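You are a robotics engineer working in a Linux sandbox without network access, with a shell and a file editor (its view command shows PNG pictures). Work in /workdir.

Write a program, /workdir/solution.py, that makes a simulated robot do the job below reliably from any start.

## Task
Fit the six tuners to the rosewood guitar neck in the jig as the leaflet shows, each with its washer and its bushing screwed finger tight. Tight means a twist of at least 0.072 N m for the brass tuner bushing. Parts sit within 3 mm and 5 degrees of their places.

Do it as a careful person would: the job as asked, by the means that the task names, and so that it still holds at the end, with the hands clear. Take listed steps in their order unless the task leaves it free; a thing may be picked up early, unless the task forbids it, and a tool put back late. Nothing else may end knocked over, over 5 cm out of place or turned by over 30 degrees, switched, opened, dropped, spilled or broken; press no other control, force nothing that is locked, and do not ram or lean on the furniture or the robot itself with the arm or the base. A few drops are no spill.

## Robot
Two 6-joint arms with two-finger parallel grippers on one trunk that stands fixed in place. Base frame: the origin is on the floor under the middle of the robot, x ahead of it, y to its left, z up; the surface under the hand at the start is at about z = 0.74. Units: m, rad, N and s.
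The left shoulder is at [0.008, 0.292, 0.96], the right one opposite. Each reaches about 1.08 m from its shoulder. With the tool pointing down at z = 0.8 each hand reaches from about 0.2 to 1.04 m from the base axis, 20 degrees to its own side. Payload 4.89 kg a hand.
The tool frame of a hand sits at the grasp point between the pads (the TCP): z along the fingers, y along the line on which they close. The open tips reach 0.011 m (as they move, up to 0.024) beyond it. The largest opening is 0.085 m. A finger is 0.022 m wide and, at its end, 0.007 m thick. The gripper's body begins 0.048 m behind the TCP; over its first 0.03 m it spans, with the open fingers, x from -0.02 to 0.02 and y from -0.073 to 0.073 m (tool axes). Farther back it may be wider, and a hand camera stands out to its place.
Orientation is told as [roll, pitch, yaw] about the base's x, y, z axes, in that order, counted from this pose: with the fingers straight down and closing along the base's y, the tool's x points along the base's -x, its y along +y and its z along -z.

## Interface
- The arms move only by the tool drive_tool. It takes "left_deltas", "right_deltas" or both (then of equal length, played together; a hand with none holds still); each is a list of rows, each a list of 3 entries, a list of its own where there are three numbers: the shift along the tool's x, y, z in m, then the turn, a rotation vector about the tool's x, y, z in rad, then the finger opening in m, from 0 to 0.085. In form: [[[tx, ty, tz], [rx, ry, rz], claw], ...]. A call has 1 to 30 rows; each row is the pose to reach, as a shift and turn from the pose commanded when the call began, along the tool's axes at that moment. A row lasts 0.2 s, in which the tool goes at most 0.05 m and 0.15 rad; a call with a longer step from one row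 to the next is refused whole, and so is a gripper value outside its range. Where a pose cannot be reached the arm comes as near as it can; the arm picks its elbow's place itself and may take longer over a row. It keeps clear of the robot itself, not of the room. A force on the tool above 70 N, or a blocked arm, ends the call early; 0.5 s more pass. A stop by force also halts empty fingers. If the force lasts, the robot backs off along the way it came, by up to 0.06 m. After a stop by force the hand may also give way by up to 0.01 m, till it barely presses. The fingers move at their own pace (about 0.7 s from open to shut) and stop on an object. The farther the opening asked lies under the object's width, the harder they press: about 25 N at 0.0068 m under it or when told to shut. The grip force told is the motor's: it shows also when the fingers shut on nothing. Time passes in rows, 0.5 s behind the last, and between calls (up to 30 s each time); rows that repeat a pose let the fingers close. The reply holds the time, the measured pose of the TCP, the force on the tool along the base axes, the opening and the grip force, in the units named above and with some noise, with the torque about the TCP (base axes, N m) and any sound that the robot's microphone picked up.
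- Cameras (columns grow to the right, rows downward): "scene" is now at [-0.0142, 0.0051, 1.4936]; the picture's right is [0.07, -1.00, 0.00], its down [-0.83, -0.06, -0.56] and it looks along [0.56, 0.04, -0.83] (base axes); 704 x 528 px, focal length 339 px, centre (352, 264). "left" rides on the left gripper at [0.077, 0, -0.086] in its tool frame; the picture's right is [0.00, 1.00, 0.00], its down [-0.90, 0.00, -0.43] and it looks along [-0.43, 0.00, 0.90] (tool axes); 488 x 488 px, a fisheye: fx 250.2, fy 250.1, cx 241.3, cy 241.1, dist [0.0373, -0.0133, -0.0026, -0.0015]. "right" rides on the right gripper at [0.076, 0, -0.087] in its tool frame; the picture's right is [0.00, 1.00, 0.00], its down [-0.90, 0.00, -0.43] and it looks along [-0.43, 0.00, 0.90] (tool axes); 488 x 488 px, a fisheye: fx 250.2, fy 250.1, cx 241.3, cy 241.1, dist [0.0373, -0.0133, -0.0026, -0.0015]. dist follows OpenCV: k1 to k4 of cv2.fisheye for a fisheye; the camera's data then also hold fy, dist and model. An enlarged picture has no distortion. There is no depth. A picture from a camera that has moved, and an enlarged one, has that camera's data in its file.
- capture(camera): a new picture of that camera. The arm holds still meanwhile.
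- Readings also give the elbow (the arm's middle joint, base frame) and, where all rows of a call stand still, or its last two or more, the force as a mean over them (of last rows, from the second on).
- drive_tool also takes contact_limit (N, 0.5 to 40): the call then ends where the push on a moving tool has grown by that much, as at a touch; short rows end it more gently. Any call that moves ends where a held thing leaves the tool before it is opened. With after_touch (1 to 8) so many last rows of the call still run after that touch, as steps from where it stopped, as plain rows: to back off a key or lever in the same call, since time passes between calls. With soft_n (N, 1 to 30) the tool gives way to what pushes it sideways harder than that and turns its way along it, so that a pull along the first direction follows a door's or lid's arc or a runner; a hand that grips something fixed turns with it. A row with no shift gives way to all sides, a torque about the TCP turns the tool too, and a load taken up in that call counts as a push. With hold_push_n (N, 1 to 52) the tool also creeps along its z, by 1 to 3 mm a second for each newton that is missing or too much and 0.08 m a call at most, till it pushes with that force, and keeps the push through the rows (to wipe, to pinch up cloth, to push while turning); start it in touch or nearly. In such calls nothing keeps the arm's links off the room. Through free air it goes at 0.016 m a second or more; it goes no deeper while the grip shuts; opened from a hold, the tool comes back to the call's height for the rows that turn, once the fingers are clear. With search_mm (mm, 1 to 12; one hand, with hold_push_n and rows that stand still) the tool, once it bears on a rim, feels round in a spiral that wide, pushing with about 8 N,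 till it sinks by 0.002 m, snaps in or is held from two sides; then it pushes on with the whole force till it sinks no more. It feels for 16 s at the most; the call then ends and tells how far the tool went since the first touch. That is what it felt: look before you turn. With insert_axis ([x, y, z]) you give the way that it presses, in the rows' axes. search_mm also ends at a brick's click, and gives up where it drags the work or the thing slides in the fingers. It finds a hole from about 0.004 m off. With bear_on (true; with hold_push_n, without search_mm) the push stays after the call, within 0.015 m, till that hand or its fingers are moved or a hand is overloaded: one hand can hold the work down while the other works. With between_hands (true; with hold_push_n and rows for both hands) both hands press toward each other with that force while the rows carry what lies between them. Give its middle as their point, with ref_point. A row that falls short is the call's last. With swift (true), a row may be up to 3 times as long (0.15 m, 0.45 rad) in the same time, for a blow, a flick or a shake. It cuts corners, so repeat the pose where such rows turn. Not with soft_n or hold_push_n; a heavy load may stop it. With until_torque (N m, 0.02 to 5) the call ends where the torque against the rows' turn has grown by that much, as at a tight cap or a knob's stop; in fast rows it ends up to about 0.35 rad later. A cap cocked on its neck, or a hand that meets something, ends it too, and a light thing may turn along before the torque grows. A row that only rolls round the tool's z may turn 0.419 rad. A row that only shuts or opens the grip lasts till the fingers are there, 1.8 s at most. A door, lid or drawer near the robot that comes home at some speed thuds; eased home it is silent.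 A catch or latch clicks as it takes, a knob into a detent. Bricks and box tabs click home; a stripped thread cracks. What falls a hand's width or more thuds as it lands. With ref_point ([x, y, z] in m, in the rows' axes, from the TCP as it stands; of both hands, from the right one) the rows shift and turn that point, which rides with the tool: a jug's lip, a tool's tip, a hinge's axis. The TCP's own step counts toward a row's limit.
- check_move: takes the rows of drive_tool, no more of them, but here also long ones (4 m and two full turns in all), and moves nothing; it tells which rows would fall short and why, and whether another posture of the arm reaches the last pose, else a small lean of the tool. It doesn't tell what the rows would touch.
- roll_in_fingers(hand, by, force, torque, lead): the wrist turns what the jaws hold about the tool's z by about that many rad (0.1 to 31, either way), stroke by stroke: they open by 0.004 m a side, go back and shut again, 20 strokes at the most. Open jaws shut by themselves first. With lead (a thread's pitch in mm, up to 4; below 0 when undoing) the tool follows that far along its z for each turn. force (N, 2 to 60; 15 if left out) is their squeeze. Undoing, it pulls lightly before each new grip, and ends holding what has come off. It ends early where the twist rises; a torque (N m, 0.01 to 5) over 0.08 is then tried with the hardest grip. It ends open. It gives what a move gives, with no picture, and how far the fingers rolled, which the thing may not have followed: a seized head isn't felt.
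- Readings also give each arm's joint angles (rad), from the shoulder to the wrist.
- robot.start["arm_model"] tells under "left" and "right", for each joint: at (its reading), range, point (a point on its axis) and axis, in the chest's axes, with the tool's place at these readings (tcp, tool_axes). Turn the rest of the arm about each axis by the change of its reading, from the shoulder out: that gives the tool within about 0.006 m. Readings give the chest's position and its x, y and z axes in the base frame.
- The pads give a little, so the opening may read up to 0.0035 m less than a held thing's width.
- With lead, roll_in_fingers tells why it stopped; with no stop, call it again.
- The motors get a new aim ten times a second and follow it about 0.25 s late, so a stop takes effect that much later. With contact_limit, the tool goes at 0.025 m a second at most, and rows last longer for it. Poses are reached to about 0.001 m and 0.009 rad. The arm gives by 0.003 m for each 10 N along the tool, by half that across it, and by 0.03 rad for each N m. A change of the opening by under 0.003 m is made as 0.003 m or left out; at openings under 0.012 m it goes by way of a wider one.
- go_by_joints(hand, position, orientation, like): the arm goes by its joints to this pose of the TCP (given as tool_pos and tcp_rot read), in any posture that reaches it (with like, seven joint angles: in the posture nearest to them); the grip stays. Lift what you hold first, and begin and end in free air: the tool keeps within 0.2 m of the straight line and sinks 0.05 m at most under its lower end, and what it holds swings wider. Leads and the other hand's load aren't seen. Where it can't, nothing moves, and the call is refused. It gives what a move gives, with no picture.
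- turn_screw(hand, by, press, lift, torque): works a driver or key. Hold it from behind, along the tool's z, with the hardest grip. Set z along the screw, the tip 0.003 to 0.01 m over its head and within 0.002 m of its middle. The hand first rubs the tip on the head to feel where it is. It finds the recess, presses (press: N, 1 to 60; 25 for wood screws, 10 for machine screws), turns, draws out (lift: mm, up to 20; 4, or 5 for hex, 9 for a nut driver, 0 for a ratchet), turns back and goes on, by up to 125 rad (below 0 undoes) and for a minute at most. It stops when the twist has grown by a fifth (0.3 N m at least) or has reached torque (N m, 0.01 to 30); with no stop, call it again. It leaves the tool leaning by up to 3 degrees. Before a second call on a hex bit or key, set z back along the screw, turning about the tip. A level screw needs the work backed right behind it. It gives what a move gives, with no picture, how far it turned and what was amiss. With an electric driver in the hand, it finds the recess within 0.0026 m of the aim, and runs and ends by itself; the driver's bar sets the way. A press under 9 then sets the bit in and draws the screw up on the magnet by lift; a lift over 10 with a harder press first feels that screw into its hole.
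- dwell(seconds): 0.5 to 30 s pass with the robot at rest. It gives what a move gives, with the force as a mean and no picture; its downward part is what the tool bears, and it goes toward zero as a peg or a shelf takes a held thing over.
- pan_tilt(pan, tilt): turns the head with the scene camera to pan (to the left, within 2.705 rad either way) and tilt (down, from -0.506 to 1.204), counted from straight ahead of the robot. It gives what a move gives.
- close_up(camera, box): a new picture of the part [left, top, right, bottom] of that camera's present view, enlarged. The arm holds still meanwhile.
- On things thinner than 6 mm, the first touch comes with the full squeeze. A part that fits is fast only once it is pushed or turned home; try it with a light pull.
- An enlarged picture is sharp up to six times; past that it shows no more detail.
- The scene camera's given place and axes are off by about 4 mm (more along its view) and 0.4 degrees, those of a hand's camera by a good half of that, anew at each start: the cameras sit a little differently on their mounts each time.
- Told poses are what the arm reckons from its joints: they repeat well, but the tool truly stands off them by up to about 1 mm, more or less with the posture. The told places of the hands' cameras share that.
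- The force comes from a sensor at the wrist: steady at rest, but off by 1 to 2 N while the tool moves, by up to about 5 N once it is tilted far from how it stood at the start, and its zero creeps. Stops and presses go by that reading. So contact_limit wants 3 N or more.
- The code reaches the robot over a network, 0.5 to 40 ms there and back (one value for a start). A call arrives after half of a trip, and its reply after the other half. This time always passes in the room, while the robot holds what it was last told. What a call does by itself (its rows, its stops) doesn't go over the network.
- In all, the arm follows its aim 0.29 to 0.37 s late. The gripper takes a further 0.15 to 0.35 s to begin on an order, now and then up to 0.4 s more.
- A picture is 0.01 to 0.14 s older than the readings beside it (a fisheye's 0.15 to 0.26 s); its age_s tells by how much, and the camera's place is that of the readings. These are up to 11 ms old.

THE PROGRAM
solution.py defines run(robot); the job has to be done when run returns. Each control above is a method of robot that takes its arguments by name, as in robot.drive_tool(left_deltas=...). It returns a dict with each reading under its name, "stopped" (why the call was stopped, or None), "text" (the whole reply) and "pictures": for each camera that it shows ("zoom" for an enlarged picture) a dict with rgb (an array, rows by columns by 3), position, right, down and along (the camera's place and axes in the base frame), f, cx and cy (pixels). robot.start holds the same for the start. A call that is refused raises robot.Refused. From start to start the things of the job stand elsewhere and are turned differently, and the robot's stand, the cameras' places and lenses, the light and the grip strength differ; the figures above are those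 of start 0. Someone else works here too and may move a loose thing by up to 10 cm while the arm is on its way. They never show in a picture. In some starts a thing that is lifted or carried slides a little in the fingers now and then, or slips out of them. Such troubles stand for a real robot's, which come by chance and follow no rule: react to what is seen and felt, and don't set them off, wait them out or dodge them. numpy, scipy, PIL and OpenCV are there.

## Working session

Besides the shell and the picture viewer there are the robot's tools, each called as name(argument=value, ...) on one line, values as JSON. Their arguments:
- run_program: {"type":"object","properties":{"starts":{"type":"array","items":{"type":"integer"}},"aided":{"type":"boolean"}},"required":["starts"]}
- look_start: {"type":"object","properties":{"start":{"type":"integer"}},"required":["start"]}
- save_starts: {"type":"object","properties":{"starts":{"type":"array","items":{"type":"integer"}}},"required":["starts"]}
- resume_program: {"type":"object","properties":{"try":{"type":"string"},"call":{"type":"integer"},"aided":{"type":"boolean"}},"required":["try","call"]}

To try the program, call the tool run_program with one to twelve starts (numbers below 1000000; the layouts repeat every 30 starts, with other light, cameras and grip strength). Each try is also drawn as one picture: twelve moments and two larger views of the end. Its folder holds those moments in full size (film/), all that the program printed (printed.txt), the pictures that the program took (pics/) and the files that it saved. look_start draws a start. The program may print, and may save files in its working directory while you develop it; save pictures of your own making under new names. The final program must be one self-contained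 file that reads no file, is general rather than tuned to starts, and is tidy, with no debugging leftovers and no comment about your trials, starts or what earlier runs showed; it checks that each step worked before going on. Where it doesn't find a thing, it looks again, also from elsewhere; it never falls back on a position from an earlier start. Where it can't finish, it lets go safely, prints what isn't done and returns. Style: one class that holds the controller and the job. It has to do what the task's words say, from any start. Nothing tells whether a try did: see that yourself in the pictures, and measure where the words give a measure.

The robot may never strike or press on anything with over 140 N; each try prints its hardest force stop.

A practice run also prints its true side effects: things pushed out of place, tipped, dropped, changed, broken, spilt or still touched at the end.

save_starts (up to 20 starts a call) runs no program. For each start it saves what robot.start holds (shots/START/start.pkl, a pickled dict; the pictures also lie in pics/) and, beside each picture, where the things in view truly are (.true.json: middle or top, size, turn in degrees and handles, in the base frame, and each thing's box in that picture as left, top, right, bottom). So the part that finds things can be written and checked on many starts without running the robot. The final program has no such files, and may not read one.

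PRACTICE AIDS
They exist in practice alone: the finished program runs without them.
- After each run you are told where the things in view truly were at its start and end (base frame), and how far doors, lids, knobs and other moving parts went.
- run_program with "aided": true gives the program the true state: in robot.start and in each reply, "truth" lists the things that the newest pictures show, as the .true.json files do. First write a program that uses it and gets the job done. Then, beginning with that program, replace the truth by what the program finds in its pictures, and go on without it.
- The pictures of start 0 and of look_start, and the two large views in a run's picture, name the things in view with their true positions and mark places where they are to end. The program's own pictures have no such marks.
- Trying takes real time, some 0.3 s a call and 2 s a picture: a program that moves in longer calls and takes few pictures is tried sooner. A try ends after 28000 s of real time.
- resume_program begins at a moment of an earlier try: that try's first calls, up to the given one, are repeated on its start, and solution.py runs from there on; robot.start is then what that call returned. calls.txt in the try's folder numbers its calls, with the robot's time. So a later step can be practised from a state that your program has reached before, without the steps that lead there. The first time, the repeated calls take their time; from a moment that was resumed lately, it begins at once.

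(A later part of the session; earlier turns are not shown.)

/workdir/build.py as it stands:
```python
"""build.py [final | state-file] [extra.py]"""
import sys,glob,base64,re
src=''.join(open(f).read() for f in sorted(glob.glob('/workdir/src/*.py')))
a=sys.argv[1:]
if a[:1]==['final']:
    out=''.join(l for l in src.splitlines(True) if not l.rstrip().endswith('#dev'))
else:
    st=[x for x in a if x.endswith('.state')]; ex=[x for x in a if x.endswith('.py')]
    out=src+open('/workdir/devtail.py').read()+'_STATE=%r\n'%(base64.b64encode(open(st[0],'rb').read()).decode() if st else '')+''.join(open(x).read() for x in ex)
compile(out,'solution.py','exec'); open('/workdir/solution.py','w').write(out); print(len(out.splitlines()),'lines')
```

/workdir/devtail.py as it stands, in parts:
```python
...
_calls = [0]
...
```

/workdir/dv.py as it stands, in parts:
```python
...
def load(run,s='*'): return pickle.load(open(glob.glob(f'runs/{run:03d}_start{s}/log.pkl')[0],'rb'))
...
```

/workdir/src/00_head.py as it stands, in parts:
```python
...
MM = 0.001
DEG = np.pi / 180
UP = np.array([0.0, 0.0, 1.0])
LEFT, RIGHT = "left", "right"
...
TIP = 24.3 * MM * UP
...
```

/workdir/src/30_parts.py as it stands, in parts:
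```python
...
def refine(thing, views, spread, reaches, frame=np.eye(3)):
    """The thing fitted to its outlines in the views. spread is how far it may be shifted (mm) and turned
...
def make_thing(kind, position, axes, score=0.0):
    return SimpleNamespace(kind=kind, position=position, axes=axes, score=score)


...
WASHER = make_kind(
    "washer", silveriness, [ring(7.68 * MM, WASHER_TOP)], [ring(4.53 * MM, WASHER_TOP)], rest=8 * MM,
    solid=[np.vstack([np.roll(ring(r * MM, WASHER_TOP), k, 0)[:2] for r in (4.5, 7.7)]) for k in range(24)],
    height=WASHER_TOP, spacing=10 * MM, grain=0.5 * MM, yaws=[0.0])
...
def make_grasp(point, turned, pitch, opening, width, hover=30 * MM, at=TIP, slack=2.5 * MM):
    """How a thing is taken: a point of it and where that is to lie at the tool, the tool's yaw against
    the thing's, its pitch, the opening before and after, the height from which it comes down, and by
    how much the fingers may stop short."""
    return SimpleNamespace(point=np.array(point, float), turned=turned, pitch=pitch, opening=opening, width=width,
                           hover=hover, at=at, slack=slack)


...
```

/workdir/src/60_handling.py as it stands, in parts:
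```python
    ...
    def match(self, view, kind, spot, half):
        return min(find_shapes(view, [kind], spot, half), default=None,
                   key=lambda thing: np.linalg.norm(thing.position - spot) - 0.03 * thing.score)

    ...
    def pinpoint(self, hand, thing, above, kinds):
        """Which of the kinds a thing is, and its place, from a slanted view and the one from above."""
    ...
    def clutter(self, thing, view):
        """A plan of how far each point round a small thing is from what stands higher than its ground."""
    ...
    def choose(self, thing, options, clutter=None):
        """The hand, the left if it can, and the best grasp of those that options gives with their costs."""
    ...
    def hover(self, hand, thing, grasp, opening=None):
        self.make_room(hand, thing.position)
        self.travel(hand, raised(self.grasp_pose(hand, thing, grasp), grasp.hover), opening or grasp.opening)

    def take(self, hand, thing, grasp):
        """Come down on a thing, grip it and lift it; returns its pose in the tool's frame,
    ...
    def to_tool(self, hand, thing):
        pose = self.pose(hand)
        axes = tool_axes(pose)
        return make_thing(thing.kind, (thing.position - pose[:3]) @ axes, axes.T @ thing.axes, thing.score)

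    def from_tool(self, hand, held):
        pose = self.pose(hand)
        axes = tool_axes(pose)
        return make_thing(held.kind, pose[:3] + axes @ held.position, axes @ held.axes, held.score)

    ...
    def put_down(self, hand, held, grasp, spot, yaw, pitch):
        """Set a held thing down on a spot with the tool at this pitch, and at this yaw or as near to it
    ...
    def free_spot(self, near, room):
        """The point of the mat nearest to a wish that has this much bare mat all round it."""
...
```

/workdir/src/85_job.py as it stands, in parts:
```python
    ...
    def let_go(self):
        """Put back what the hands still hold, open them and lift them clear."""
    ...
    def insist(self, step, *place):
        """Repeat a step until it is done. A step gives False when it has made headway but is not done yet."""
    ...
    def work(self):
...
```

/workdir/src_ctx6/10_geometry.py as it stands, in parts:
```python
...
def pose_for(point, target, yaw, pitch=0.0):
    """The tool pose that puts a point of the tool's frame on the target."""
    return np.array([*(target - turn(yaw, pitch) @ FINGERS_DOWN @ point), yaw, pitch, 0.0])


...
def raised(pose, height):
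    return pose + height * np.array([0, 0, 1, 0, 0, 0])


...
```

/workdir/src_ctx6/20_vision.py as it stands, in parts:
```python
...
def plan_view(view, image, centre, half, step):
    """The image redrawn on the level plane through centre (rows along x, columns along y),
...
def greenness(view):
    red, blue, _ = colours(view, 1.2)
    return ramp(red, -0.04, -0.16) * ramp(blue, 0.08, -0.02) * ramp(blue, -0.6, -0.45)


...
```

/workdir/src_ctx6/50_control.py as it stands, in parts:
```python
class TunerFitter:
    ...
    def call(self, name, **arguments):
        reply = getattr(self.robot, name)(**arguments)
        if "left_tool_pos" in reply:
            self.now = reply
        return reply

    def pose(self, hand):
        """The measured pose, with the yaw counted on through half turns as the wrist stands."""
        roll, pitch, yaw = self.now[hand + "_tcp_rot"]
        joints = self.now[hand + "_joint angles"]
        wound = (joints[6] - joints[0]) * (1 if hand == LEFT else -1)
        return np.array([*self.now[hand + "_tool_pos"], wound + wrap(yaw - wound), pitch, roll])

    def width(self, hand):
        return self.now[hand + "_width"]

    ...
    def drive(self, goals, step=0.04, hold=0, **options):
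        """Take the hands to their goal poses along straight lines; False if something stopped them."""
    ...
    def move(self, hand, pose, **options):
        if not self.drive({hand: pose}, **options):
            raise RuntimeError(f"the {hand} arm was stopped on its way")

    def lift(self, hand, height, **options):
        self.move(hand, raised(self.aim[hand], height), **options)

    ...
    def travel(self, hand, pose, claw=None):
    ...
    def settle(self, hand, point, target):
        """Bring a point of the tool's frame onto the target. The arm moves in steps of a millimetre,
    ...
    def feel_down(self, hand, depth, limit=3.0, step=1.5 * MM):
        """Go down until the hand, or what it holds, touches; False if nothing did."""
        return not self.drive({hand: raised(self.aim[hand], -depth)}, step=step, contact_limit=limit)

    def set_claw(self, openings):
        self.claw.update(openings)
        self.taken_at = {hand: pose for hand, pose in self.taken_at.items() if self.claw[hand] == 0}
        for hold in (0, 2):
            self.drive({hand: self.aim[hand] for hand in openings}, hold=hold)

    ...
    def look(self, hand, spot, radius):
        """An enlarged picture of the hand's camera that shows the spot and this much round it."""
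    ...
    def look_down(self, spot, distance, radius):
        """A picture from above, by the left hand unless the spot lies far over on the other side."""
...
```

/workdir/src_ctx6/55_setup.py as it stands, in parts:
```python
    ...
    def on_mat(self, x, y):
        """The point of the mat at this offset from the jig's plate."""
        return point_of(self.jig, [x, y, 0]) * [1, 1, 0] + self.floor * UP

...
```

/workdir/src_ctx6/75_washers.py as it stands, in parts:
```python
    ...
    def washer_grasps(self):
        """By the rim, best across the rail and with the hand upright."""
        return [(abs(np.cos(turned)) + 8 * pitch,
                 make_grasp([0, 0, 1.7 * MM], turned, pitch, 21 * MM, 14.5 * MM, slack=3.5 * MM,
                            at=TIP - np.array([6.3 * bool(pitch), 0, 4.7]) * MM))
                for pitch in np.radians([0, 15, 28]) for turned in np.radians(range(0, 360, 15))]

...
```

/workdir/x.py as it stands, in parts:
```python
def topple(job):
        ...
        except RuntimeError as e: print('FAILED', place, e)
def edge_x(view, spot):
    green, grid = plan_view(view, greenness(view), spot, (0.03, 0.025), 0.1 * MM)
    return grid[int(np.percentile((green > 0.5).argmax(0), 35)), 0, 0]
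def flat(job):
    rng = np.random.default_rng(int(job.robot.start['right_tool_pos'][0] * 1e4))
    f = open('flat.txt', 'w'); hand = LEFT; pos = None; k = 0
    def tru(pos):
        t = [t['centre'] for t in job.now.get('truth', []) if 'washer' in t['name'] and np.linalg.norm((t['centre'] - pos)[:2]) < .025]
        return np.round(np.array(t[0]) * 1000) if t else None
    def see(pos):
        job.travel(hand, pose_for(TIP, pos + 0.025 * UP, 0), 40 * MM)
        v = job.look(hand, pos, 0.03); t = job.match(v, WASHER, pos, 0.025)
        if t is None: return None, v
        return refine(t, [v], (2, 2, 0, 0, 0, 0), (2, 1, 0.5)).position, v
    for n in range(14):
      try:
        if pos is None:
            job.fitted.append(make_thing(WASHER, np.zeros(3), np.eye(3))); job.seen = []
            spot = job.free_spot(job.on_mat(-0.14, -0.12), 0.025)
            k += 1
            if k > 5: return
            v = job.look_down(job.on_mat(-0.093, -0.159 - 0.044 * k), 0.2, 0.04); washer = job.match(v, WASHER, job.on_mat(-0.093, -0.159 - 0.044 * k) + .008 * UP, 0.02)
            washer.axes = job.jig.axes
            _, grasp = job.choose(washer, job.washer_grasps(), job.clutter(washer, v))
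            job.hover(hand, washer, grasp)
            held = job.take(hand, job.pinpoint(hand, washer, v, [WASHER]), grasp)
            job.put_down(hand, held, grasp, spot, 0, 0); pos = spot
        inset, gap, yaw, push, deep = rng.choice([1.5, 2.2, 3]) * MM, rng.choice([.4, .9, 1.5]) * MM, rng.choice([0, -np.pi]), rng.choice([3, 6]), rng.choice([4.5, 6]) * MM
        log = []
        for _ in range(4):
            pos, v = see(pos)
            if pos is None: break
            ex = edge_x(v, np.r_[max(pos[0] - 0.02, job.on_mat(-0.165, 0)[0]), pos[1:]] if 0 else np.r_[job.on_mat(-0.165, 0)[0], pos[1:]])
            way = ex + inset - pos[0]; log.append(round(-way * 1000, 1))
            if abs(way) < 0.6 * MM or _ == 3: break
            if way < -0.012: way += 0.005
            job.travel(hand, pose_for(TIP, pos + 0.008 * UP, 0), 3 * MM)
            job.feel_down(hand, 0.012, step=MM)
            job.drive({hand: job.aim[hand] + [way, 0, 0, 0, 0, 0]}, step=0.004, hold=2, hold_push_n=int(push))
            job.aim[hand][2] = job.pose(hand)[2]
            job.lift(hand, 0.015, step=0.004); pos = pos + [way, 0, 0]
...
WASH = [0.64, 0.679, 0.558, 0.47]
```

```bash
cd /workdir && python3 - <<'E'
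import pickle,glob
print({s:round(pickle.load(open(f'shots/{s}/start.pkl','rb'))['right_tool_pos'][0],4) for s in range(30) if glob.glob(f'shots/{s}/start.pkl')})
E
cat slips.py; cp x.py x_033.py
python3 - <<'E'
s=open('/workdir/x_033.py').read()
top=s[:s.index('def edge_x')]
open('/workdir/x.py','w').write(top+'''def edge_x(view, spot):
    green, grid = plan_view(view, greenness(view), spot, (0.025, 0.025), 0.1 * MM)
    return grid[int(np.percentile((green > 0.5).argmax(0), 35)), 0, 0]
def flat(job):
    rng = np.random.default_rng(int(job.robot.start['right_tool_pos'][0] * 1e4))
    f = open('flat.txt', 'w'); hand = LEFT; pos = None; k = 0
    def see(pos):
        job.travel(hand, pose_for(TIP, pos + 0.025 * UP, 0), 40 * MM)
        v = job.look(hand, pos, 0.04); t = job.match(v, WASHER, pos, 0.03)
        if t is None: return None, v
        return refine(t, [v], (2, 2, 0, 0, 0, 0), (2, 1, 0.5)).position, v
    for n in range(22):
      try:
        if pos is None:
            job.seen = []
            spot = job.free_spot(job.on_mat(-0.14, -0.14 + 0.04 * k), 0.024)
            k += 1
            if k > 6: return
            at = job.on_mat(-0.093, -0.159 - 0.044 * k)
            v = job.look_down(at, 0.2, 0.04); washer = job.match(v, WASHER, at + .008 * UP, 0.02)
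            if washer is None: continue
            washer.axes = job.jig.axes
            h, grasp = job.choose(washer, job.washer_grasps(), job.clutter(washer, v))
            if h != LEFT: return
            job.hover(hand, washer, grasp)
            held = job.take(hand, job.pinpoint(hand, washer, v, [WASHER]), grasp)
            job.put_down(hand, held, grasp, spot, 0, grasp.pitch); pos = spot
        inset, gap, pitch, up = rng.choice([1.5, 2.2, 3]) * MM, rng.choice([.4, .9]) * MM, rng.choice([0, 20, 32]) * DEG, rng.choice([0, 0, 1]) * MM
        log = []
        for _ in range(4):
            pos, v = see(pos)
            if pos is None: break
            ex = edge_x(v, np.r_[job.on_mat(-0.165, 0)[0], pos[1:]])
            way = ex + inset - pos[0]; log.append(round(float(-way * 1000), 1))
            if way > -0.7 * MM or _ == 3: break
            if way < -0.015: way += 0.004
            job.travel(hand, pose_for(TIP, pos + 0.005 * UP, -90 * DEG), 22 * MM)
            job.feel_down(hand, 0.008, step=MM)
            z0 = job.pose(hand)[2] - TIP[2] - job.floor
            if up: job.lift(hand, up)
            end = job.aim[hand].copy(); end[0] += pos[0] + way - (job.width(hand) / 2 - 7.68 * MM) - job.from_tool(hand, make_thing(WASHER, TIP, np.eye(3))).position[0]
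            ok = job.drive({hand: end}, step=0.003, hold=2)
            log.append((round(float(z0 * 1000), 1), round(float((job.pose(hand)[2] - TIP[2] - job.floor) * 1000), 1), job.now['left_wrist_force'], int(ok)))
            job.move(hand, job.aim[hand] + [0.002, 0, 0.002, 0, 0, 0]); job.lift(hand, 0.015, step=0.008); pos = pos + [way, 0, 0]
        if pos is None: print(_calls[0], 'lost', 'up', up, 'inset', inset, log, file=f, flush=True); continue
        if pos[0] - ex > 5 * MM: print(_calls[0], 'stuck', 'up', up, log, file=f, flush=True); continue
        at = TIP + np.array([-11, 0, -5]) * MM; corner = np.r_[ex - (0 if pitch else gap), pos[1], job.floor]
        job.travel(hand, pose_for(at, corner + 0.012 * UP, 0, pitch), 21 * MM); job.settle(hand, at, corner + 0.012 * UP)
        touch = job.feel_down(hand, 0.014 if pitch else 0.012, step=MM); z = job.from_tool(hand, make_thing(WASHER, at, np.eye(3))).position[2] - job.floor
        held = job.to_tool(hand, make_thing(WASHER, pos, np.eye(3)))
        if z > 3.5 * MM: print(_calls[0], 'blocked', z, pitch, gap, log, file=f, flush=True); job.lift(hand, 0.02); continue
        job.set_claw({hand: 0.0}); w0 = job.width(hand)
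        job.drive({hand: raised(job.aim[hand], 0.03)}, step=0.02, hold=2); job.call('dwell', seconds=3); w1 = job.width(hand)
        ok = w1 > 0.01
        if ok:
            th = job.from_tool(hand, held); v = job.look(hand, th.position, 0.015)
            ih = job.to_tool(hand, refine(th, [v], (2, 0.5, 0.3, 0.3, 1, 3), (3, 2, 1, 0.5, 0.4), v.tool[1]))
        else: job.look(hand, pos, 0.03)
        print(_calls[0], 'inset', round((pos[0] - ex) * 1000, 1), 'gap', gap * 1000, 'pitch', round(pitch / DEG), 'up', up, log, 'touch', int(touch), round(z * 1000, 1), 'w', round(w0 * 1000, 1), round(w1 * 1000, 1), 'OK' if ok else 'no',
              (np.round((ih.position - held.position) * 1000, 1), round(float(ih.score), 2)) if ok else '', file=f, flush=True)
        if ok:
            pos = np.r_[ex + rng.uniform(0.022, 0.035), pos[1], job.floor]
            job.put_down(hand, held, make_grasp([0, 0, 0], 0, 0, 21 * MM, 14.5 * MM), pos, 0, pitch)
        else:
            job.set_claw({hand: 21 * MM})
      except (LookupError, RuntimeError) as e:
        print('exp', _calls, e, file=f, flush=True); job.let_go(); pos = None
def _MAIN(job):
    key = round(job.robot.start['right_tool_pos'][0], 3)
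    if key not in WASH + TOP: return job.work()
    job.insist(job.find_jig); job.insist(job.calibrate_left)
    if key in WASH: flat(job)
    else: job.insist(job.calibrate_right); topple(job)
''')
E
```

```text
{0: 0.6402, 1: 0.5092, 2: 0.6174, 3: 0.4837, 4: 0.4125, 5: 0.6764, 6: 0.6788, 7: 0.5921, 8: 0.572, 9: 0.52, 10: 0.5576, 11: 0.4188, 12: 0.6081, 13: 0.4784, 14: 0.408, 15: 0.4697, 16: 0.5541, 17: 0.5271, 18: 0.5357, 19: 0.3813, 20: 0.5344, 21: 0.5197, 22: 0.3845, 23: 0.598, 24: 0.399, 25: 0.5222, 26: 0.5258, 27: 0.6657, 28: 0.4219, 29: 0.4507}
import sys,glob,re,collections
tot=collections.Counter(); sl=collections.Counter()
for f in sorted(glob.glob('runs/*/trace.txt')):
    if int(f[5:8])<int(sys.argv[1]): continue
    step='?'; w=0; tg=0; ev=[]; g=collections.Counter()
    for l in open(f):
        if l.startswith('== check'): step=l.split('(')[1].split(',')[0] if '(' in l else '?'
        m=re.match(r'(\d+) ([\d.]+) drive_tool.* [lr] \[([^\]]*)\] w([\d.]+) g([\d.]+)',l)
        if m:
            gr=float(m[5])>8 and float(m[4])>3
            if gr and not w: tg=float(m[2]); g[step]+=1
            if 'left the tool' in l: ev.append((m[1],step,round(float(m[2])-tg,1),w,[round(float(x)) for x in m[3].split()][:3])); sl[step]+=1
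            w=float(m[4]) if gr else 0
    if ev: print(f[5:-10],ev,dict(g)); tot+=g
print(tot,sl)
```

```bash
cd /workdir && echo "WASH = [0.64, 0.679, 0.47]; TOP = [0.522]" >> x.py && python3 build.py x.py && python3 lint.py | tail
```

```text
1574 lines
unused: []
long: [778, 930, 1123, 1147, 1154, 1291, 1343]
```

run_program(starts=[0,6,15,25,1,3,4,8,13,17,20,23], aided=true)

```text
start 0: the program ran to its end; ended at 1219 s after 948 calls; force stops 0; side effects: none; picture: runs/034_start0/film.png
truly, at the start (base frame, m): rosewood guitar neck middle [0.614, -0.071, 0.783], turned -90.0 degrees; bass side tuner middle [0.599, 0.339, 0.768], turned -39.0 degrees; tuner washer middle [0.394, -0.05, 0.758], turned -90.0 degrees; bass side tuner middle [0.4, 0.371, 0.768], turned -179.0 degrees; tuner washer middle [0.394, -0.094, 0.758], turned -90.0 degrees; bass side tuner middle [0.408, 0.252, 0.768], turned 21.0 degrees; tuner washer middle [0.394, -0.138, 0.758], turned -90.0 degrees; treble side tuner middle [0.346, 0.239, 0.768], turned -103.0 degrees; tuner washer middle [0.394, -0.182, 0.758], turned -90.0 degrees; treble side tuner middle [0.346, 0.345, 0.768], turned 105.0 degrees; tuner washer middle [0.394, -0.226, 0.758], turned -90.0 degrees; treble side tuner middle [0.347, 0.396, 0.768], turned -92.0 degrees; tuner washer middle [0.394, -0.27, 0.758], turned -90.0 degrees; brass tuner bushing middle [0.394, 0.18, 0.755], turned 171.0 degrees; brass tuner bushing middle [0.421, -0.08, 0.755], turned 1.0 degrees; brass tuner bushing middle [0.372, 0.068, 0.755], turned -153.0 degrees
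truly, at the end (base frame, m): rosewood guitar neck middle [0.614, -0.071, 0.783], turned -90.0 degrees; bass side tuner middle [0.599, 0.339, 0.768], turned -39.0 degrees; tuner washer middle [0.376, -0.001, 0.75], turned 139.0 degrees; bass side tuner middle [0.4, 0.371, 0.768], turned -179.0 degrees; tuner washer middle [0.325, 0.045, 0.75], turned -44.0 degrees; bass side tuner middle [0.408, 0.252, 0.768], turned 21.0 degrees; tuner washer middle [0.394, -0.138, 0.758], turned -90.0 degrees; treble side tuner middle [0.346, 0.239, 0.768], turned -103.0 degrees; tuner washer middle [0.394, -0.182, 0.758], turned -90.0 degrees; treble side tuner middle [0.346, 0.345, 0.768], turned 105.0 degrees; tuner washer middle [0.394, -0.226, 0.758], turned -90.0 degrees; treble side tuner middle [0.347, 0.396, 0.768], turned -92.0 degrees; tuner washer middle [0.394, -0.27, 0.758], turned -90.0 degrees; brass tuner bushing middle [0.394, 0.18, 0.755], turned 171.0 degrees; brass tuner bushing middle [0.421, -0.08, 0.755], turned 1.0 degrees; brass tuner bushing middle [0.372, 0.068, 0.755], turned -153.0 degrees

start 6: the program ran to its end; ended at 1367 s after 1065 calls; force stops 0; side effects: none; picture: runs/034_start6/film.png
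truly, at the start (base frame, m): rosewood guitar neck middle [0.714, -0.021, 0.783], turned -90.0 degrees; bass side tuner middle [0.571, 0.381, 0.768], turned -41.0 degrees; tuner washer middle [0.494, 0.0, 0.758], turned -90.0 degrees; bass side tuner middle [0.693, 0.343, 0.768], turned -41.0 degrees; tuner washer middle [0.494, -0.044, 0.758], turned -90.0 degrees; bass side tuner middle [0.453, 0.41, 0.768], turned 135.0 degrees; tuner washer middle [0.494, -0.088, 0.758], turned -90.0 degrees; treble side tuner middle [0.634, 0.437, 0.768], turned -90.0 degrees; tuner washer middle [0.494, -0.132, 0.758], turned -90.0 degrees; treble side tuner middle [0.457, 0.316, 0.768], turned -38.0 degrees; tuner washer middle [0.494, -0.176, 0.758], turned -90.0 degrees; treble side tuner middle [0.705, 0.445, 0.768], turned -72.0 degrees; tuner washer middle [0.494, -0.22, 0.758], turned -90.0 degrees; brass tuner bushing middle [0.459, 0.265, 0.755], turned 178.0 degrees; brass tuner bushing middle [0.429, -0.007, 0.755], turned -12.0 degrees; brass tuner bushing middle [0.427, 0.047, 0.755], turned 73.0 degrees
truly, at the end (base frame, m): rosewood guitar neck middle [0.714, -0.021, 0.783], turned -90.0 degrees; bass side tuner middle [0.571, 0.381, 0.768], turned -41.0 degrees; tuner washer middle [0.431, 0.066, 0.75], turned 29.0 degrees; bass side tuner middle [0.693, 0.343, 0.768], turned -41.0 degrees; tuner washer middle [0.494, -0.044, 0.758], turned -90.0 degrees; bass side tuner middle [0.453, 0.41, 0.768], turned 135.0 degrees; tuner washer middle [0.494, -0.088, 0.758], turned -90.0 degrees; treble side tuner middle [0.634, 0.437, 0.768], turned -90.0 degrees; tuner washer middle [0.494, -0.132, 0.758], turned -90.0 degrees; treble side tuner middle [0.457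, 0.316, 0.768], turned -38.0 degrees; tuner washer middle [0.494, -0.176, 0.758], turned -90.0 degrees; treble side tuner middle [0.705, 0.445, 0.768], turned -72.0 degrees; tuner washer middle [0.494, -0.22, 0.758], turned -90.0 degrees; brass tuner bushing middle [0.459, 0.265, 0.755], turned 178.0 degrees; brass tuner bushing middle [0.429, -0.007, 0.755], turned -12.0 degrees; brass tuner bushing middle [0.43, 0.045, 0.755], turned 69.0 degrees

start 15: the program ran to its end; ended at 1552 s after 1197 calls; force stops 1, the hardest at 70 N; side effects: none; picture: runs/034_start15/film.png
truly, at the start (base frame, m): rosewood guitar neck middle [0.564, -0.071, 0.783], turned -90.0 degrees; bass side tuner middle [0.338, 0.393, 0.768], turned 4.0 degrees; tuner washer middle [0.344, -0.05, 0.758], turned -90.0 degrees; bass side tuner middle [0.4, 0.395, 0.768], turned 47.0 degrees; tuner washer middle [0.344, -0.094, 0.758], turned -90.0 degrees; bass side tuner middle [0.312, 0.347, 0.768], turned 90.0 degrees; tuner washer middle [0.344, -0.138, 0.758], turned -90.0 degrees; treble side tuner middle [0.481, 0.287, 0.768], turned 27.0 degrees; tuner washer middle [0.344, -0.182, 0.758], turned -90.0 degrees; treble side tuner middle [0.402, 0.275, 0.768], turned -78.0 degrees; tuner washer middle [0.344, -0.226, 0.758], turned -90.0 degrees; treble side tuner middle [0.573, 0.303, 0.768], turned -42.0 degrees; tuner washer middle [0.344, -0.27, 0.758], turned -90.0 degrees; brass tuner bushing middle [0.274, 0.022, 0.755], turned -136.0 degrees; brass tuner bushing middle [0.309, 0.026, 0.755], turned 13.0 degrees; brass tuner bushing middle [0.274, -0.116, 0.755], turned 134.0 degrees
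truly, at the end (base frame, m): rosewood guitar neck middle [0.564, -0.071, 0.783], turned -90.0 degrees; bass side tuner middle [0.338, 0.393, 0.768], turned 4.0 degrees; tuner washer middle [0.281, -0.018, 0.75], turned 55.0 degrees; bass side tuner middle [0.4, 0.395, 0.768], turned 47.0 degrees; tuner washer middle [0.344, -0.094, 0.758], turned -90.0 degrees; bass side tuner middle [0.312, 0.347, 0.768], turned 90.0 degrees; tuner washer middle [0.344, -0.138, 0.758], turned -90.0 degrees; treble side tuner middle [0.481, 0.287, 0.768], turned 27.0 degrees; tuner washer middle [0.344, -0.182, 0.758], turned -90.0 degrees; treble side tuner middle [0.402, 0.275, 0.768], turned -78.0 degrees; tuner washer middle [0.344, -0.226, 0.758], turned -90.0 degrees; treble side tuner middle [0.573, 0.303, 0.768], turned -42.0 degrees; tuner washer middle [0.344, -0.27, 0.758], turned -90.0 degrees; brass tuner bushing middle [0.274, 0.023, 0.755], turned -135.0 degrees; brass tuner bushing middle [0.309, 0.026, 0.755], turned 14.0 degrees; brass tuner bushing middle [0.274, -0.116, 0.755], turned 134.0 degrees

start 25: the program ran to its end; ended at 833 s after 755 calls; force stops 0; side effects: none; picture: runs/034_start25/film.png
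truly, at the start (base frame, m): rosewood guitar neck middle [0.564, -0.021, 0.783], turned -90.0 degrees; bass side tuner middle [0.551, 0.319, 0.768], turned -81.0 degrees; tuner washer middle [0.344, 0.0, 0.758], turned -90.0 degrees; bass side tuner middle [0.344, 0.396, 0.768], turned 11.0 degrees; tuner washer middle [0.344, -0.044, 0.758], turned -90.0 degrees; bass side tuner middle [0.396, 0.346, 0.768], turned -89.0 degrees; tuner washer middle [0.344, -0.088, 0.758], turned -90.0 degrees; treble side tuner middle [0.469, 0.338, 0.768], turned -112.0 degrees; tuner washer middle [0.344, -0.132, 0.758], turned -90.0 degrees; treble side tuner middle [0.297, 0.34, 0.768], turned 115.0 degrees; tuner washer middle [0.344, -0.176, 0.758], turned -90.0 degrees; treble side tuner middle [0.551, 0.442, 0.768], turned -105.0 degrees; tuner washer middle [0.344, -0.22, 0.758], turned -90.0 degrees; brass tuner bushing middle [0.302, 0.025, 0.755], turned 69.0 degrees; brass tuner bushing middle [0.254, 0.093, 0.746], turned -118.0 degrees; brass tuner bushing middle [0.31, 0.057, 0.755], turned 129.0 degrees
truly, at the end (base frame, m): rosewood guitar neck middle [0.564, -0.021, 0.783], turned -90.0 degrees; bass side tuner middle [0.401, 0.246, 0.792], turned -90.0 degrees; tuner washer middle [0.344, 0.0, 0.758], turned -90.0 degrees; bass side tuner middle [0.4, 0.202, 0.792], turned -90.0 degrees; tuner washer middle [0.344, -0.044, 0.758], turned -90.0 degrees; bass side tuner middle [0.4, 0.157, 0.792], turned -90.0 degrees; tuner washer middle [0.344, -0.088, 0.758], turned -90.0 degrees; treble side tuner middle [0.474, 0.157, 0.792], turned -90.0 degrees; tuner washer middle [0.344, -0.132, 0.758], turned -90.0 degrees; treble side tuner middle [0.473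, 0.246, 0.792], turned -90.0 degrees; tuner washer middle [0.344, -0.176, 0.758], turned -90.0 degrees; treble side tuner middle [0.473, 0.202, 0.792], turned -90.0 degrees; tuner washer middle [0.344, -0.22, 0.758], turned -90.0 degrees; brass tuner bushing middle [0.302, 0.025, 0.755], turned 70.0 degrees; brass tuner bushing middle [0.254, 0.093, 0.746], turned -118.0 degrees; brass tuner bushing middle [0.31, 0.057, 0.755], turned 129.0 degrees
dropped [92]
fitted 0 [162]
dropped [196]
fitted 1 [268]
dropped [313]
fitted 2 [388]
dropped [422]
trouble [443] fit_tuner (3,) the fingers do not hold the part
fitted 3 [515]
dropped [561]
fitted 4 [633]
exp [677] no loose treble tuner is to be seen
fitted 5 [755]

start 1: the program ran to its end; ended at 2789 s after 1813 calls; force stops 0; side effects: none; picture: runs/034_start1/film.png
truly, at the start (base frame, m): rosewood guitar neck middle [0.514, -0.071, 0.783], turned -90.0 degrees; bass side tuner middle [0.418, 0.326, 0.768], turned 113.0 degrees; tuner washer middle [0.294, -0.05, 0.758], turned -90.0 degrees; bass side tuner middle [0.357, 0.279, 0.768], turned 32.0 degrees; tuner washer middle [0.294, -0.094, 0.758], turned -90.0 degrees; bass side tuner middle [0.281, 0.263, 0.768], turned -88.0 degrees; tuner washer middle [0.294, -0.138, 0.758], turned -90.0 degrees; treble side tuner middle [0.233, 0.393, 0.768], turned 92.0 degrees; tuner washer middle [0.294, -0.182, 0.758], turned -90.0 degrees; treble side tuner middle [0.252, 0.343, 0.768], turned 70.0 degrees; tuner washer middle [0.294, -0.226, 0.758], turned -90.0 degrees; treble side tuner middle [0.493, 0.375, 0.768], turned -178.0 degrees; tuner washer middle [0.294, -0.27, 0.758], turned -90.0 degrees; brass tuner bushing middle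 [0.251, 0.123, 0.755], turned -130.0 degrees; brass tuner bushing middle [0.274, 0.16, 0.755], turned -83.0 degrees; brass tuner bushing middle [0.258, 0.084, 0.755], turned -80.0 degrees
truly, at the end (base frame, m): rosewood guitar neck middle [0.388, -0.071, 0.792], turned -90.0 degrees; bass side tuner middle [0.35, 0.196, 0.792], turned -93.0 degrees; tuner washer middle [0.411, 0.199, 0.799], turned -33.0 degrees; bass side tuner middle [0.35, 0.108, 0.792], turned -93.0 degrees; tuner washer middle [0.411, 0.111, 0.799], turned -48.0 degrees; bass side tuner middle [0.35, 0.152, 0.792], turned -93.0 degrees; tuner washer middle [0.363, 0.199, 0.799], turned -37.0 degrees; treble side tuner middle [0.423, 0.151, 0.792], turned -93.0 degrees; tuner washer middle [0.411, 0.155, 0.799], turned -34.0 degrees; treble side tuner middle [0.423, 0.107, 0.792], turned -93.0 degrees; tuner washer middle [0.363, 0.155, 0.799], turned -33.0 degrees; treble side tuner middle [0.424, 0.195, 0.792], turned -92.0 degrees; tuner washer middle [0.363, 0.111, 0.799], turned -47.0 degrees; brass tuner bushing middle [0.411, 0.111, 0.798], turned -23.0 degrees; brass tuner bushing middle [0.363, 0.111, 0.798], turned 40.0 degrees; brass tuner bushing middle [0.363, 0.155, 0.798], turned -69.0 degrees
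trouble [168] fit_tuner (2,) the left arm was stopped on its way
trouble [767] fit_bushing (0,) something is in the way of the upended bushing
trouble [809] fit_bushing (0,) something is in the way of the upended bushing
trouble [967] fit_bushing (1,) the left arm was stopped on its way
trouble [1199] fit_bushing (2,) the left arm was stopped on its way
All six tuners are fitted, each with its washer and its bushing tight.

start 3: the program ran to its end; ended at 2427 s after 1558 calls; force stops 0; side effects: none; picture: runs/034_start3/film.png
truly, at the start (base frame, m): rosewood guitar neck middle [0.564, -0.021, 0.783], turned -90.0 degrees; bass side tuner middle [0.352, 0.414, 0.768], turned -166.0 degrees; tuner washer middle [0.344, 0.0, 0.758], turned -90.0 degrees; bass side tuner middle [0.575, 0.328, 0.768], turned 110.0 degrees; tuner washer middle [0.344, -0.044, 0.758], turned -90.0 degrees; bass side tuner middle [0.285, 0.373, 0.768], turned -25.0 degrees; tuner washer middle [0.344, -0.088, 0.758], turned -90.0 degrees; treble side tuner middle [0.497, 0.389, 0.768], turned -140.0 degrees; tuner washer middle [0.344, -0.132, 0.758], turned -90.0 degrees; treble side tuner middle [0.343, 0.309, 0.768], turned 140.0 degrees; tuner washer middle [0.344, -0.176, 0.758], turned -90.0 degrees; treble side tuner middle [0.412, 0.341, 0.768], turned -164.0 degrees; tuner washer middle [0.344, -0.22, 0.758], turned -90.0 degrees; brass tuner bushing middle [0.281, -0.092, 0.755], turned 125.0 degrees; brass tuner bushing middle [0.292, 0.196, 0.755], turned 119.0 degrees; brass tuner bushing middle [0.297, 0.073, 0.755], turned 42.0 degrees
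truly, at the end (base frame, m): rosewood guitar neck middle [0.437, -0.021, 0.792], turned -90.0 degrees; bass side tuner middle [0.4, 0.202, 0.792], turned -93.0 degrees; tuner washer middle [0.413, 0.205, 0.799], turned -32.0 degrees; bass side tuner middle [0.4, 0.246, 0.792], turned -93.0 degrees; tuner washer middle [0.413, 0.161, 0.799], turned -38.0 degrees; bass side tuner middle [0.4, 0.158, 0.792], turned -93.0 degrees; tuner washer middle [0.413, 0.249, 0.799], turned -24.0 degrees; treble side tuner middle [0.473, 0.157, 0.792], turned -93.0 degrees; tuner washer middle [0.461, 0.205, 0.799], turned -28.0 degrees; treble side tuner middle [0.473, 0.245, 0.792], turned -93.0 degrees; tuner washer middle [0.461, 0.161, 0.799], turned -13.0 degrees; treble side tuner middle [0.473, 0.201, 0.792], turned -92.0 degrees; tuner washer middle [0.461, 0.249, 0.799], turned -25.0 degrees; brass tuner bushing middle [0.413, 0.205, 0.798], turned 45.0 degrees; brass tuner bushing middle [0.413, 0.249, 0.798], turned 127.0 degrees; brass tuner bushing middle [0.461, 0.161, 0.798], turned -57.0 degrees
trouble [403] fit_tuner (5,) the treble tuner does not sit in its pocket
trouble [451] fit_tuner (5,) the treble tuner does not sit in its pocket
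All six tuners are fitted, each with its washer and its bushing tight.

start 4: the program ran to its end; ended at 2724 s after 1739 calls; force stops 0; side effects: none; picture: runs/034_start4/film.png
truly, at the start (base frame, m): rosewood guitar neck middle [0.514, -0.071, 0.783], turned -90.0 degrees; bass side tuner middle [0.525, 0.294, 0.768], turned -8.0 degrees; tuner washer middle [0.294, -0.05, 0.758], turned -90.0 degrees; bass side tuner middle [0.387, 0.394, 0.768], turned 177.0 degrees; tuner washer middle [0.294, -0.094, 0.758], turned -90.0 degrees; bass side tuner middle [0.289, 0.253, 0.768], turned 160.0 degrees; tuner washer middle [0.294, -0.138, 0.758], turned -90.0 degrees; treble side tuner middle [0.435, 0.386, 0.768], turned -90.0 degrees; tuner washer middle [0.294, -0.182, 0.758], turned -90.0 degrees; treble side tuner middle [0.421, 0.31, 0.768], turned -23.0 degrees; tuner washer middle [0.294, -0.226, 0.758], turned -90.0 degrees; treble side tuner middle [0.237, 0.373, 0.768], turned 106.0 degrees; tuner washer middle [0.294, -0.27, 0.758], turned -90.0 degrees; brass tuner bushing middle [0.206, -0.185, 0.747], turned 172.0 degrees; brass tuner bushing middle [0.235, -0.016, 0.755], turned -97.0 degrees; brass tuner bushing middle [0.254, 0.025, 0.755], turned 26.0 degrees
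truly, at the end (base frame, m): rosewood guitar neck middle [0.387, -0.071, 0.792], turned -90.0 degrees; bass side tuner middle [0.351, 0.196, 0.792], turned -93.0 degrees; tuner washer middle [0.411, 0.199, 0.799], turned -35.0 degrees; bass side tuner middle [0.351, 0.152, 0.792], turned -93.0 degrees; tuner washer middle [0.411, 0.111, 0.799], turned -45.0 degrees; bass side tuner middle [0.351, 0.108, 0.792], turned -93.0 degrees; tuner washer middle [0.363, 0.199, 0.799], turned -36.0 degrees; treble side tuner middle [0.423, 0.151, 0.792], turned -93.0 degrees; tuner washer middle [0.411, 0.155, 0.799], turned -39.0 degrees; treble side tuner middle [0.424, 0.107, 0.792], turned -93.0 degrees; tuner washer middle [0.363, 0.155, 0.799], turned -50.0 degrees; treble side tuner middle [0.424, 0.195, 0.792], turned -93.0 degrees; tuner washer middle [0.363, 0.111, 0.799], turned -47.0 degrees; brass tuner bushing middle [0.363, 0.199, 0.798], turned -60.0 degrees; brass tuner bushing middle [0.363, 0.111, 0.798], turned 31.0 degrees; brass tuner bushing middle [0.411, 0.111, 0.798], turned 115.0 degrees
trouble [707] fit_bushing (0,) something is in the way of the upended bushing
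trouble [1516] fit_bushing (5,) the left arm was stopped on its way
trouble [1588] fit_bushing (5,) the left arm was stopped on its way
All six tuners are fitted, each with its washer and its bushing tight.

start 8: the program ran to its end; ended at 2622 s after 1617 calls; force stops 0; side effects: none; picture: runs/034_start8/film.png
truly, at the start (base frame, m): rosewood guitar neck middle [0.514, -0.021, 0.783], turned -90.0 degrees; bass side tuner middle [0.413, 0.319, 0.768], turned 160.0 degrees; tuner washer middle [0.294, 0.0, 0.758], turned -90.0 degrees; bass side tuner middle [0.441, 0.377, 0.768], turned 66.0 degrees; tuner washer middle [0.294, -0.044, 0.758], turned -90.0 degrees; bass side tuner middle [0.243, 0.368, 0.768], turned -156.0 degrees; tuner washer middle [0.294, -0.088, 0.758], turned -90.0 degrees; treble side tuner middle [0.28, 0.297, 0.768], turned -159.0 degrees; tuner washer middle [0.294, -0.132, 0.758], turned -90.0 degrees; treble side tuner middle [0.518, 0.352, 0.768], turned 33.0 degrees; tuner washer middle [0.294, -0.176, 0.758], turned -90.0 degrees; treble side tuner middle [0.327, 0.389, 0.768], turned 178.0 degrees; tuner washer middle [0.294, -0.22, 0.758], turned -90.0 degrees; brass tuner bushing middle [0.281, 0.138, 0.755], turned -110.0 degrees; brass tuner bushing middle [0.239, -0.058, 0.755], turned -155.0 degrees; brass tuner bushing middle [0.249, -0.088, 0.756], turned -90.0 degrees
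truly, at the end (base frame, m): rosewood guitar neck middle [0.388, -0.021, 0.792], turned -90.0 degrees; bass side tuner middle [0.351, 0.202, 0.792], turned -93.0 degrees; tuner washer middle [0.363, 0.161, 0.799], turned -48.0 degrees; bass side tuner middle [0.351, 0.246, 0.792], turned -93.0 degrees; tuner washer middle [0.363, 0.205, 0.799], turned -37.0 degrees; bass side tuner middle [0.35, 0.158, 0.792], turned -92.0 degrees; tuner washer middle [0.363, 0.249, 0.799], turned -27.0 degrees; treble side tuner middle [0.424, 0.201, 0.792], turned -93.0 degrees; tuner washer middle [0.411, 0.161, 0.799], turned -39.0 degrees; treble side tuner middle [0.423, 0.245, 0.792], turned -92.0 degrees; tuner washer middle [0.411, 0.205, 0.799], turned -33.0 degrees; treble side tuner middle [0.424, 0.157, 0.792], turned -93.0 degrees; tuner washer middle [0.411, 0.249, 0.799], turned -25.0 degrees; brass tuner bushing middle [0.411, 0.161, 0.798], turned 129.0 degrees; brass tuner bushing middle [0.363, 0.161, 0.798], turned 73.0 degrees; brass tuner bushing middle [0.363, 0.205, 0.798], turned 131.0 degrees
trouble [779] fit_bushing (0,) the upended bushing cannot be put down
All six tuners are fitted, each with its washer and its bushing tight.

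start 13: the program ran to its end; ended at 2407 s after 1464 calls; force stops 0; side effects: none; picture: runs/034_start13/film.png
truly, at the start (base frame, m): rosewood guitar neck middle [0.564, -0.021, 0.783], turned -90.0 degrees; bass side tuner middle [0.301, 0.366, 0.768], turned -81.0 degrees; tuner washer middle [0.344, 0.0, 0.758], turned -90.0 degrees; bass side tuner middle [0.567, 0.327, 0.768], turned -17.0 degrees; tuner washer middle [0.344, -0.044, 0.758], turned -90.0 degrees; bass side tuner middle [0.31, 0.437, 0.768], turned 83.0 degrees; tuner washer middle [0.344, -0.088, 0.758], turned -90.0 degrees; treble side tuner middle [0.554, 0.448, 0.768], turned -19.0 degrees; tuner washer middle [0.344, -0.132, 0.758], turned -90.0 degrees; treble side tuner middle [0.395, 0.386, 0.768], turned -106.0 degrees; tuner washer middle [0.344, -0.176, 0.758], turned -90.0 degrees; treble side tuner middle [0.301, 0.304, 0.768], turned 82.0 degrees; tuner washer middle [0.344, -0.22, 0.758], turned -90.0 degrees; brass tuner bushing middle [0.262, -0.074, 0.746], turned -93.0 degrees; brass tuner bushing middle [0.281, -0.02, 0.755], turned -82.0 degrees; brass tuner bushing middle [0.303, 0.102, 0.755], turned 112.0 degrees
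truly, at the end (base frame, m): rosewood guitar neck middle [0.437, -0.021, 0.792], turned -90.0 degrees; bass side tuner middle [0.4, 0.158, 0.792], turned -92.0 degrees; tuner washer middle [0.413, 0.161, 0.799], turned -40.0 degrees; bass side tuner middle [0.4, 0.246, 0.792], turned -93.0 degrees; tuner washer middle [0.413, 0.205, 0.799], turned -38.0 degrees; bass side tuner middle [0.4, 0.202, 0.792], turned -93.0 degrees; tuner washer middle [0.413, 0.249, 0.799], turned -33.0 degrees; treble side tuner middle [0.473, 0.157, 0.792], turned -93.0 degrees; tuner washer middle [0.461, 0.161, 0.799], turned -41.0 degrees; treble side tuner middle [0.474, 0.245, 0.792], turned -92.0 degrees; tuner washer middle [0.461, 0.205, 0.799], turned -34.0 degrees; treble side tuner middle [0.473, 0.201, 0.792], turned -92.0 degrees; tuner washer middle [0.461, 0.249, 0.799], turned -28.0 degrees; brass tuner bushing middle [0.413, 0.249, 0.798], turned 130.0 degrees; brass tuner bushing middle [0.461, 0.161, 0.798], turned -61.0 degrees; brass tuner bushing middle [0.461, 0.205, 0.798], turned -47.0 degrees
All six tuners are fitted, each with its washer and its bushing tight.

start 17: the program ran to its end; ended at 2318 s after 1399 calls; force stops 0; side effects: none; picture: runs/034_start17/film.png
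truly, at the start (base frame, m): rosewood guitar neck middle [0.614, -0.021, 0.783], turned -90.0 degrees; bass side tuner middle [0.373, 0.354, 0.768], turned 63.0 degrees; tuner washer middle [0.394, 0.0, 0.758], turned -90.0 degrees; bass side tuner middle [0.337, 0.3, 0.768], turned 52.0 degrees; tuner washer middle [0.394, -0.044, 0.758], turned -90.0 degrees; bass side tuner middle [0.467, 0.344, 0.768], turned -5.0 degrees; tuner washer middle [0.394, -0.088, 0.758], turned -90.0 degrees; treble side tuner middle [0.535, 0.436, 0.768], turned -90.0 degrees; tuner washer middle [0.394, -0.132, 0.758], turned -90.0 degrees; treble side tuner middle [0.47, 0.44, 0.768], turned -28.0 degrees; tuner washer middle [0.394, -0.176, 0.758], turned -90.0 degrees; treble side tuner middle [0.594, 0.373, 0.768], turned 129.0 degrees; tuner washer middle [0.394, -0.22, 0.758], turned -90.0 degrees; brass tuner bushing middle [0.357, 0.195, 0.755], turned 129.0 degrees; brass tuner bushing middle [0.393, 0.098, 0.755], turned 31.0 degrees; brass tuner bushing middle [0.311, 0.146, 0.746], turned 172.0 degrees
truly, at the end (base frame, m): rosewood guitar neck middle [0.487, -0.021, 0.792], turned -90.0 degrees; bass side tuner middle [0.451, 0.158, 0.792], turned -93.0 degrees; tuner washer middle [0.511, 0.161, 0.799], turned -33.0 degrees; bass side tuner middle [0.451, 0.246, 0.792], turned -93.0 degrees; tuner washer middle [0.463, 0.205, 0.799], turned -39.0 degrees; bass side tuner middle [0.451, 0.202, 0.792], turned -93.0 degrees; tuner washer middle [0.463, 0.161, 0.799], turned -45.0 degrees; treble side tuner middle [0.524, 0.201, 0.792], turned -93.0 degrees; tuner washer middle [0.511, 0.205, 0.799], turned -26.0 degrees; treble side tuner middle [0.523, 0.157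, 0.792], turned -93.0 degrees; tuner washer middle [0.463, 0.249, 0.799], turned -4.0 degrees; treble side tuner middle [0.523, 0.245, 0.792], turned -93.0 degrees; tuner washer middle [0.511, 0.249, 0.799], turned -24.0 degrees; brass tuner bushing middle [0.463, 0.249, 0.798], turned -49.0 degrees; brass tuner bushing middle [0.463, 0.205, 0.798], turned 122.0 degrees; brass tuner bushing middle [0.511, 0.161, 0.798], turned 126.0 degrees
trouble [116] fit_tuner (1,) the bass tuner has moved
All six tuners are fitted, each with its washer and its bushing tight.

start 20: the program ran to its end; ended at 2664 s after 1763 calls; force stops 0; side effects: none; picture: runs/034_start20/film.png
truly, at the start (base frame, m): rosewood guitar neck middle [0.514, -0.021, 0.783], turned -90.0 degrees; bass side tuner middle [0.515, 0.382, 0.768], turned 14.0 degrees; tuner washer middle [0.294, 0.0, 0.758], turned -90.0 degrees; bass side tuner middle [0.278, 0.407, 0.768], turned 140.0 degrees; tuner washer middle [0.294, -0.044, 0.758], turned -90.0 degrees; bass side tuner middle [0.254, 0.345, 0.768], turned 97.0 degrees; tuner washer middle [0.294, -0.088, 0.758], turned -90.0 degrees; treble side tuner middle [0.379, 0.375, 0.768], turned 144.0 degrees; tuner washer middle [0.294, -0.132, 0.758], turned -90.0 degrees; treble side tuner middle [0.366, 0.446, 0.768], turned -30.0 degrees; tuner washer middle [0.294, -0.176, 0.758], turned -90.0 degrees; treble side tuner middle [0.313, 0.339, 0.768], turned 32.0 degrees; tuner washer middle [0.294, -0.22, 0.758], turned -90.0 degrees; brass tuner bushing middle [0.215, -0.046, 0.745], turned 173.0 degrees; brass tuner bushing middle [0.206, -0.109, 0.746], turned 151.0 degrees; brass tuner bushing middle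 [0.273, -0.287, 0.755], turned -4.0 degrees
truly, at the end (base frame, m): rosewood guitar neck middle [0.387, -0.021, 0.792], turned -90.0 degrees; bass side tuner middle [0.35, 0.246, 0.792], turned -92.0 degrees; tuner washer middle [0.411, 0.205, 0.799], turned -33.0 degrees; bass side tuner middle [0.35, 0.158, 0.792], turned -93.0 degrees; tuner washer middle [0.363, 0.205, 0.799], turned -38.0 degrees; bass side tuner middle [0.35, 0.202, 0.792], turned -93.0 degrees; tuner washer middle [0.363, 0.161, 0.799], turned -47.0 degrees; treble side tuner middle [0.423, 0.157, 0.792], turned -92.0 degrees; tuner washer middle [0.363, 0.249, 0.799], turned -27.0 degrees; treble side tuner middle [0.423, 0.201, 0.792], turned -93.0 degrees; tuner washer middle [0.411, 0.161, 0.799], turned -38.0 degrees; treble side tuner middle [0.423, 0.245, 0.792], turned -92.0 degrees; tuner washer middle [0.411, 0.249, 0.799], turned -28.0 degrees; brass tuner bushing middle [0.411, 0.161, 0.798], turned 46.0 degrees; brass tuner bushing middle [0.411, 0.249, 0.798], turned 55.0 degrees; tuner jig middle [0.387, -0.017, 0.769], turned -90.0 degrees
trouble [410] fit_tuner (5,) the left arm was stopped on its way
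trouble [537] fit_tuner (5,) the left arm was stopped on its way
trouble [583] fit_tuner (5,) the fingers do not hold the part
trouble [1081] fit_bushing (1,) the left arm was stopped on its way
All six tuners are fitted, each with its washer and its bushing tight.

start 23: the program ran to its end; ended at 2503 s after 1548 calls; force stops 0; side effects: none; picture: runs/034_start23/film.png
truly, at the start (base frame, m): rosewood guitar neck middle [0.614, -0.021, 0.783], turned -90.0 degrees; bass side tuner middle [0.365, 0.309, 0.768], turned 121.0 degrees; tuner washer middle [0.394, 0.0, 0.758], turned -90.0 degrees; bass side tuner middle [0.598, 0.33, 0.768], turned 170.0 degrees; tuner washer middle [0.394, -0.044, 0.758], turned -90.0 degrees; bass side tuner middle [0.511, 0.434, 0.768], turned 87.0 degrees; tuner washer middle [0.394, -0.088, 0.758], turned -90.0 degrees; treble side tuner middle [0.338, 0.379, 0.768], turned -151.0 degrees; tuner washer middle [0.394, -0.132, 0.758], turned -90.0 degrees; treble side tuner middle [0.586, 0.422, 0.768], turned -72.0 degrees; tuner washer middle [0.394, -0.176, 0.758], turned -90.0 degrees; treble side tuner middle [0.471, 0.336, 0.768], turned 123.0 degrees; tuner washer middle [0.394, -0.22, 0.758], turned -90.0 degrees; brass tuner bushing middle [0.387, 0.206, 0.755], turned -72.0 degrees; brass tuner bushing middle [0.371, 0.096, 0.755], turned -93.0 degrees; brass tuner bushing middle [0.349, -0.088, 0.756], turned -90.0 degrees
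truly, at the end (base frame, m): rosewood guitar neck middle [0.488, -0.021, 0.792], turned -90.0 degrees; bass side tuner middle [0.451, 0.158, 0.792], turned -93.0 degrees; tuner washer middle [0.511, 0.162, 0.799], turned -19.0 degrees; bass side tuner middle [0.45, 0.246, 0.792], turned -92.0 degrees; tuner washer middle [0.463, 0.161, 0.799], turned -33.0 degrees; bass side tuner middle [0.451, 0.202, 0.792], turned -93.0 degrees; tuner washer middle [0.463, 0.205, 0.799], turned -42.0 degrees; treble side tuner middle [0.523, 0.245, 0.792], turned -92.0 degrees; tuner washer middle [0.511, 0.205, 0.799], turned -27.0 degrees; treble side tuner middle [0.524, 0.157, 0.792], turned -92.0 degrees; tuner washer middle [0.463, 0.25, 0.799], turned -25.0 degrees; treble side tuner middle [0.524, 0.201, 0.792], turned -93.0 degrees; tuner washer middle [0.511, 0.249, 0.799], turned -34.0 degrees; brass tuner bushing middle [0.511, 0.161, 0.798], turned 120.0 degrees; brass tuner bushing middle [0.463, 0.249, 0.798], turned 46.0 degrees; brass tuner bushing middle [0.511, 0.249, 0.798], turned -101.0 degrees
trouble [1283] fit_bushing (5,) no loose bushing is to be seen
trouble [1335] fit_bushing (5,) no loose bushing is to be seen
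trouble [1502] fit_bushing (5,) the bushing is not tight
All six tuners are fitted, each with its washer and its bushing tight.
```

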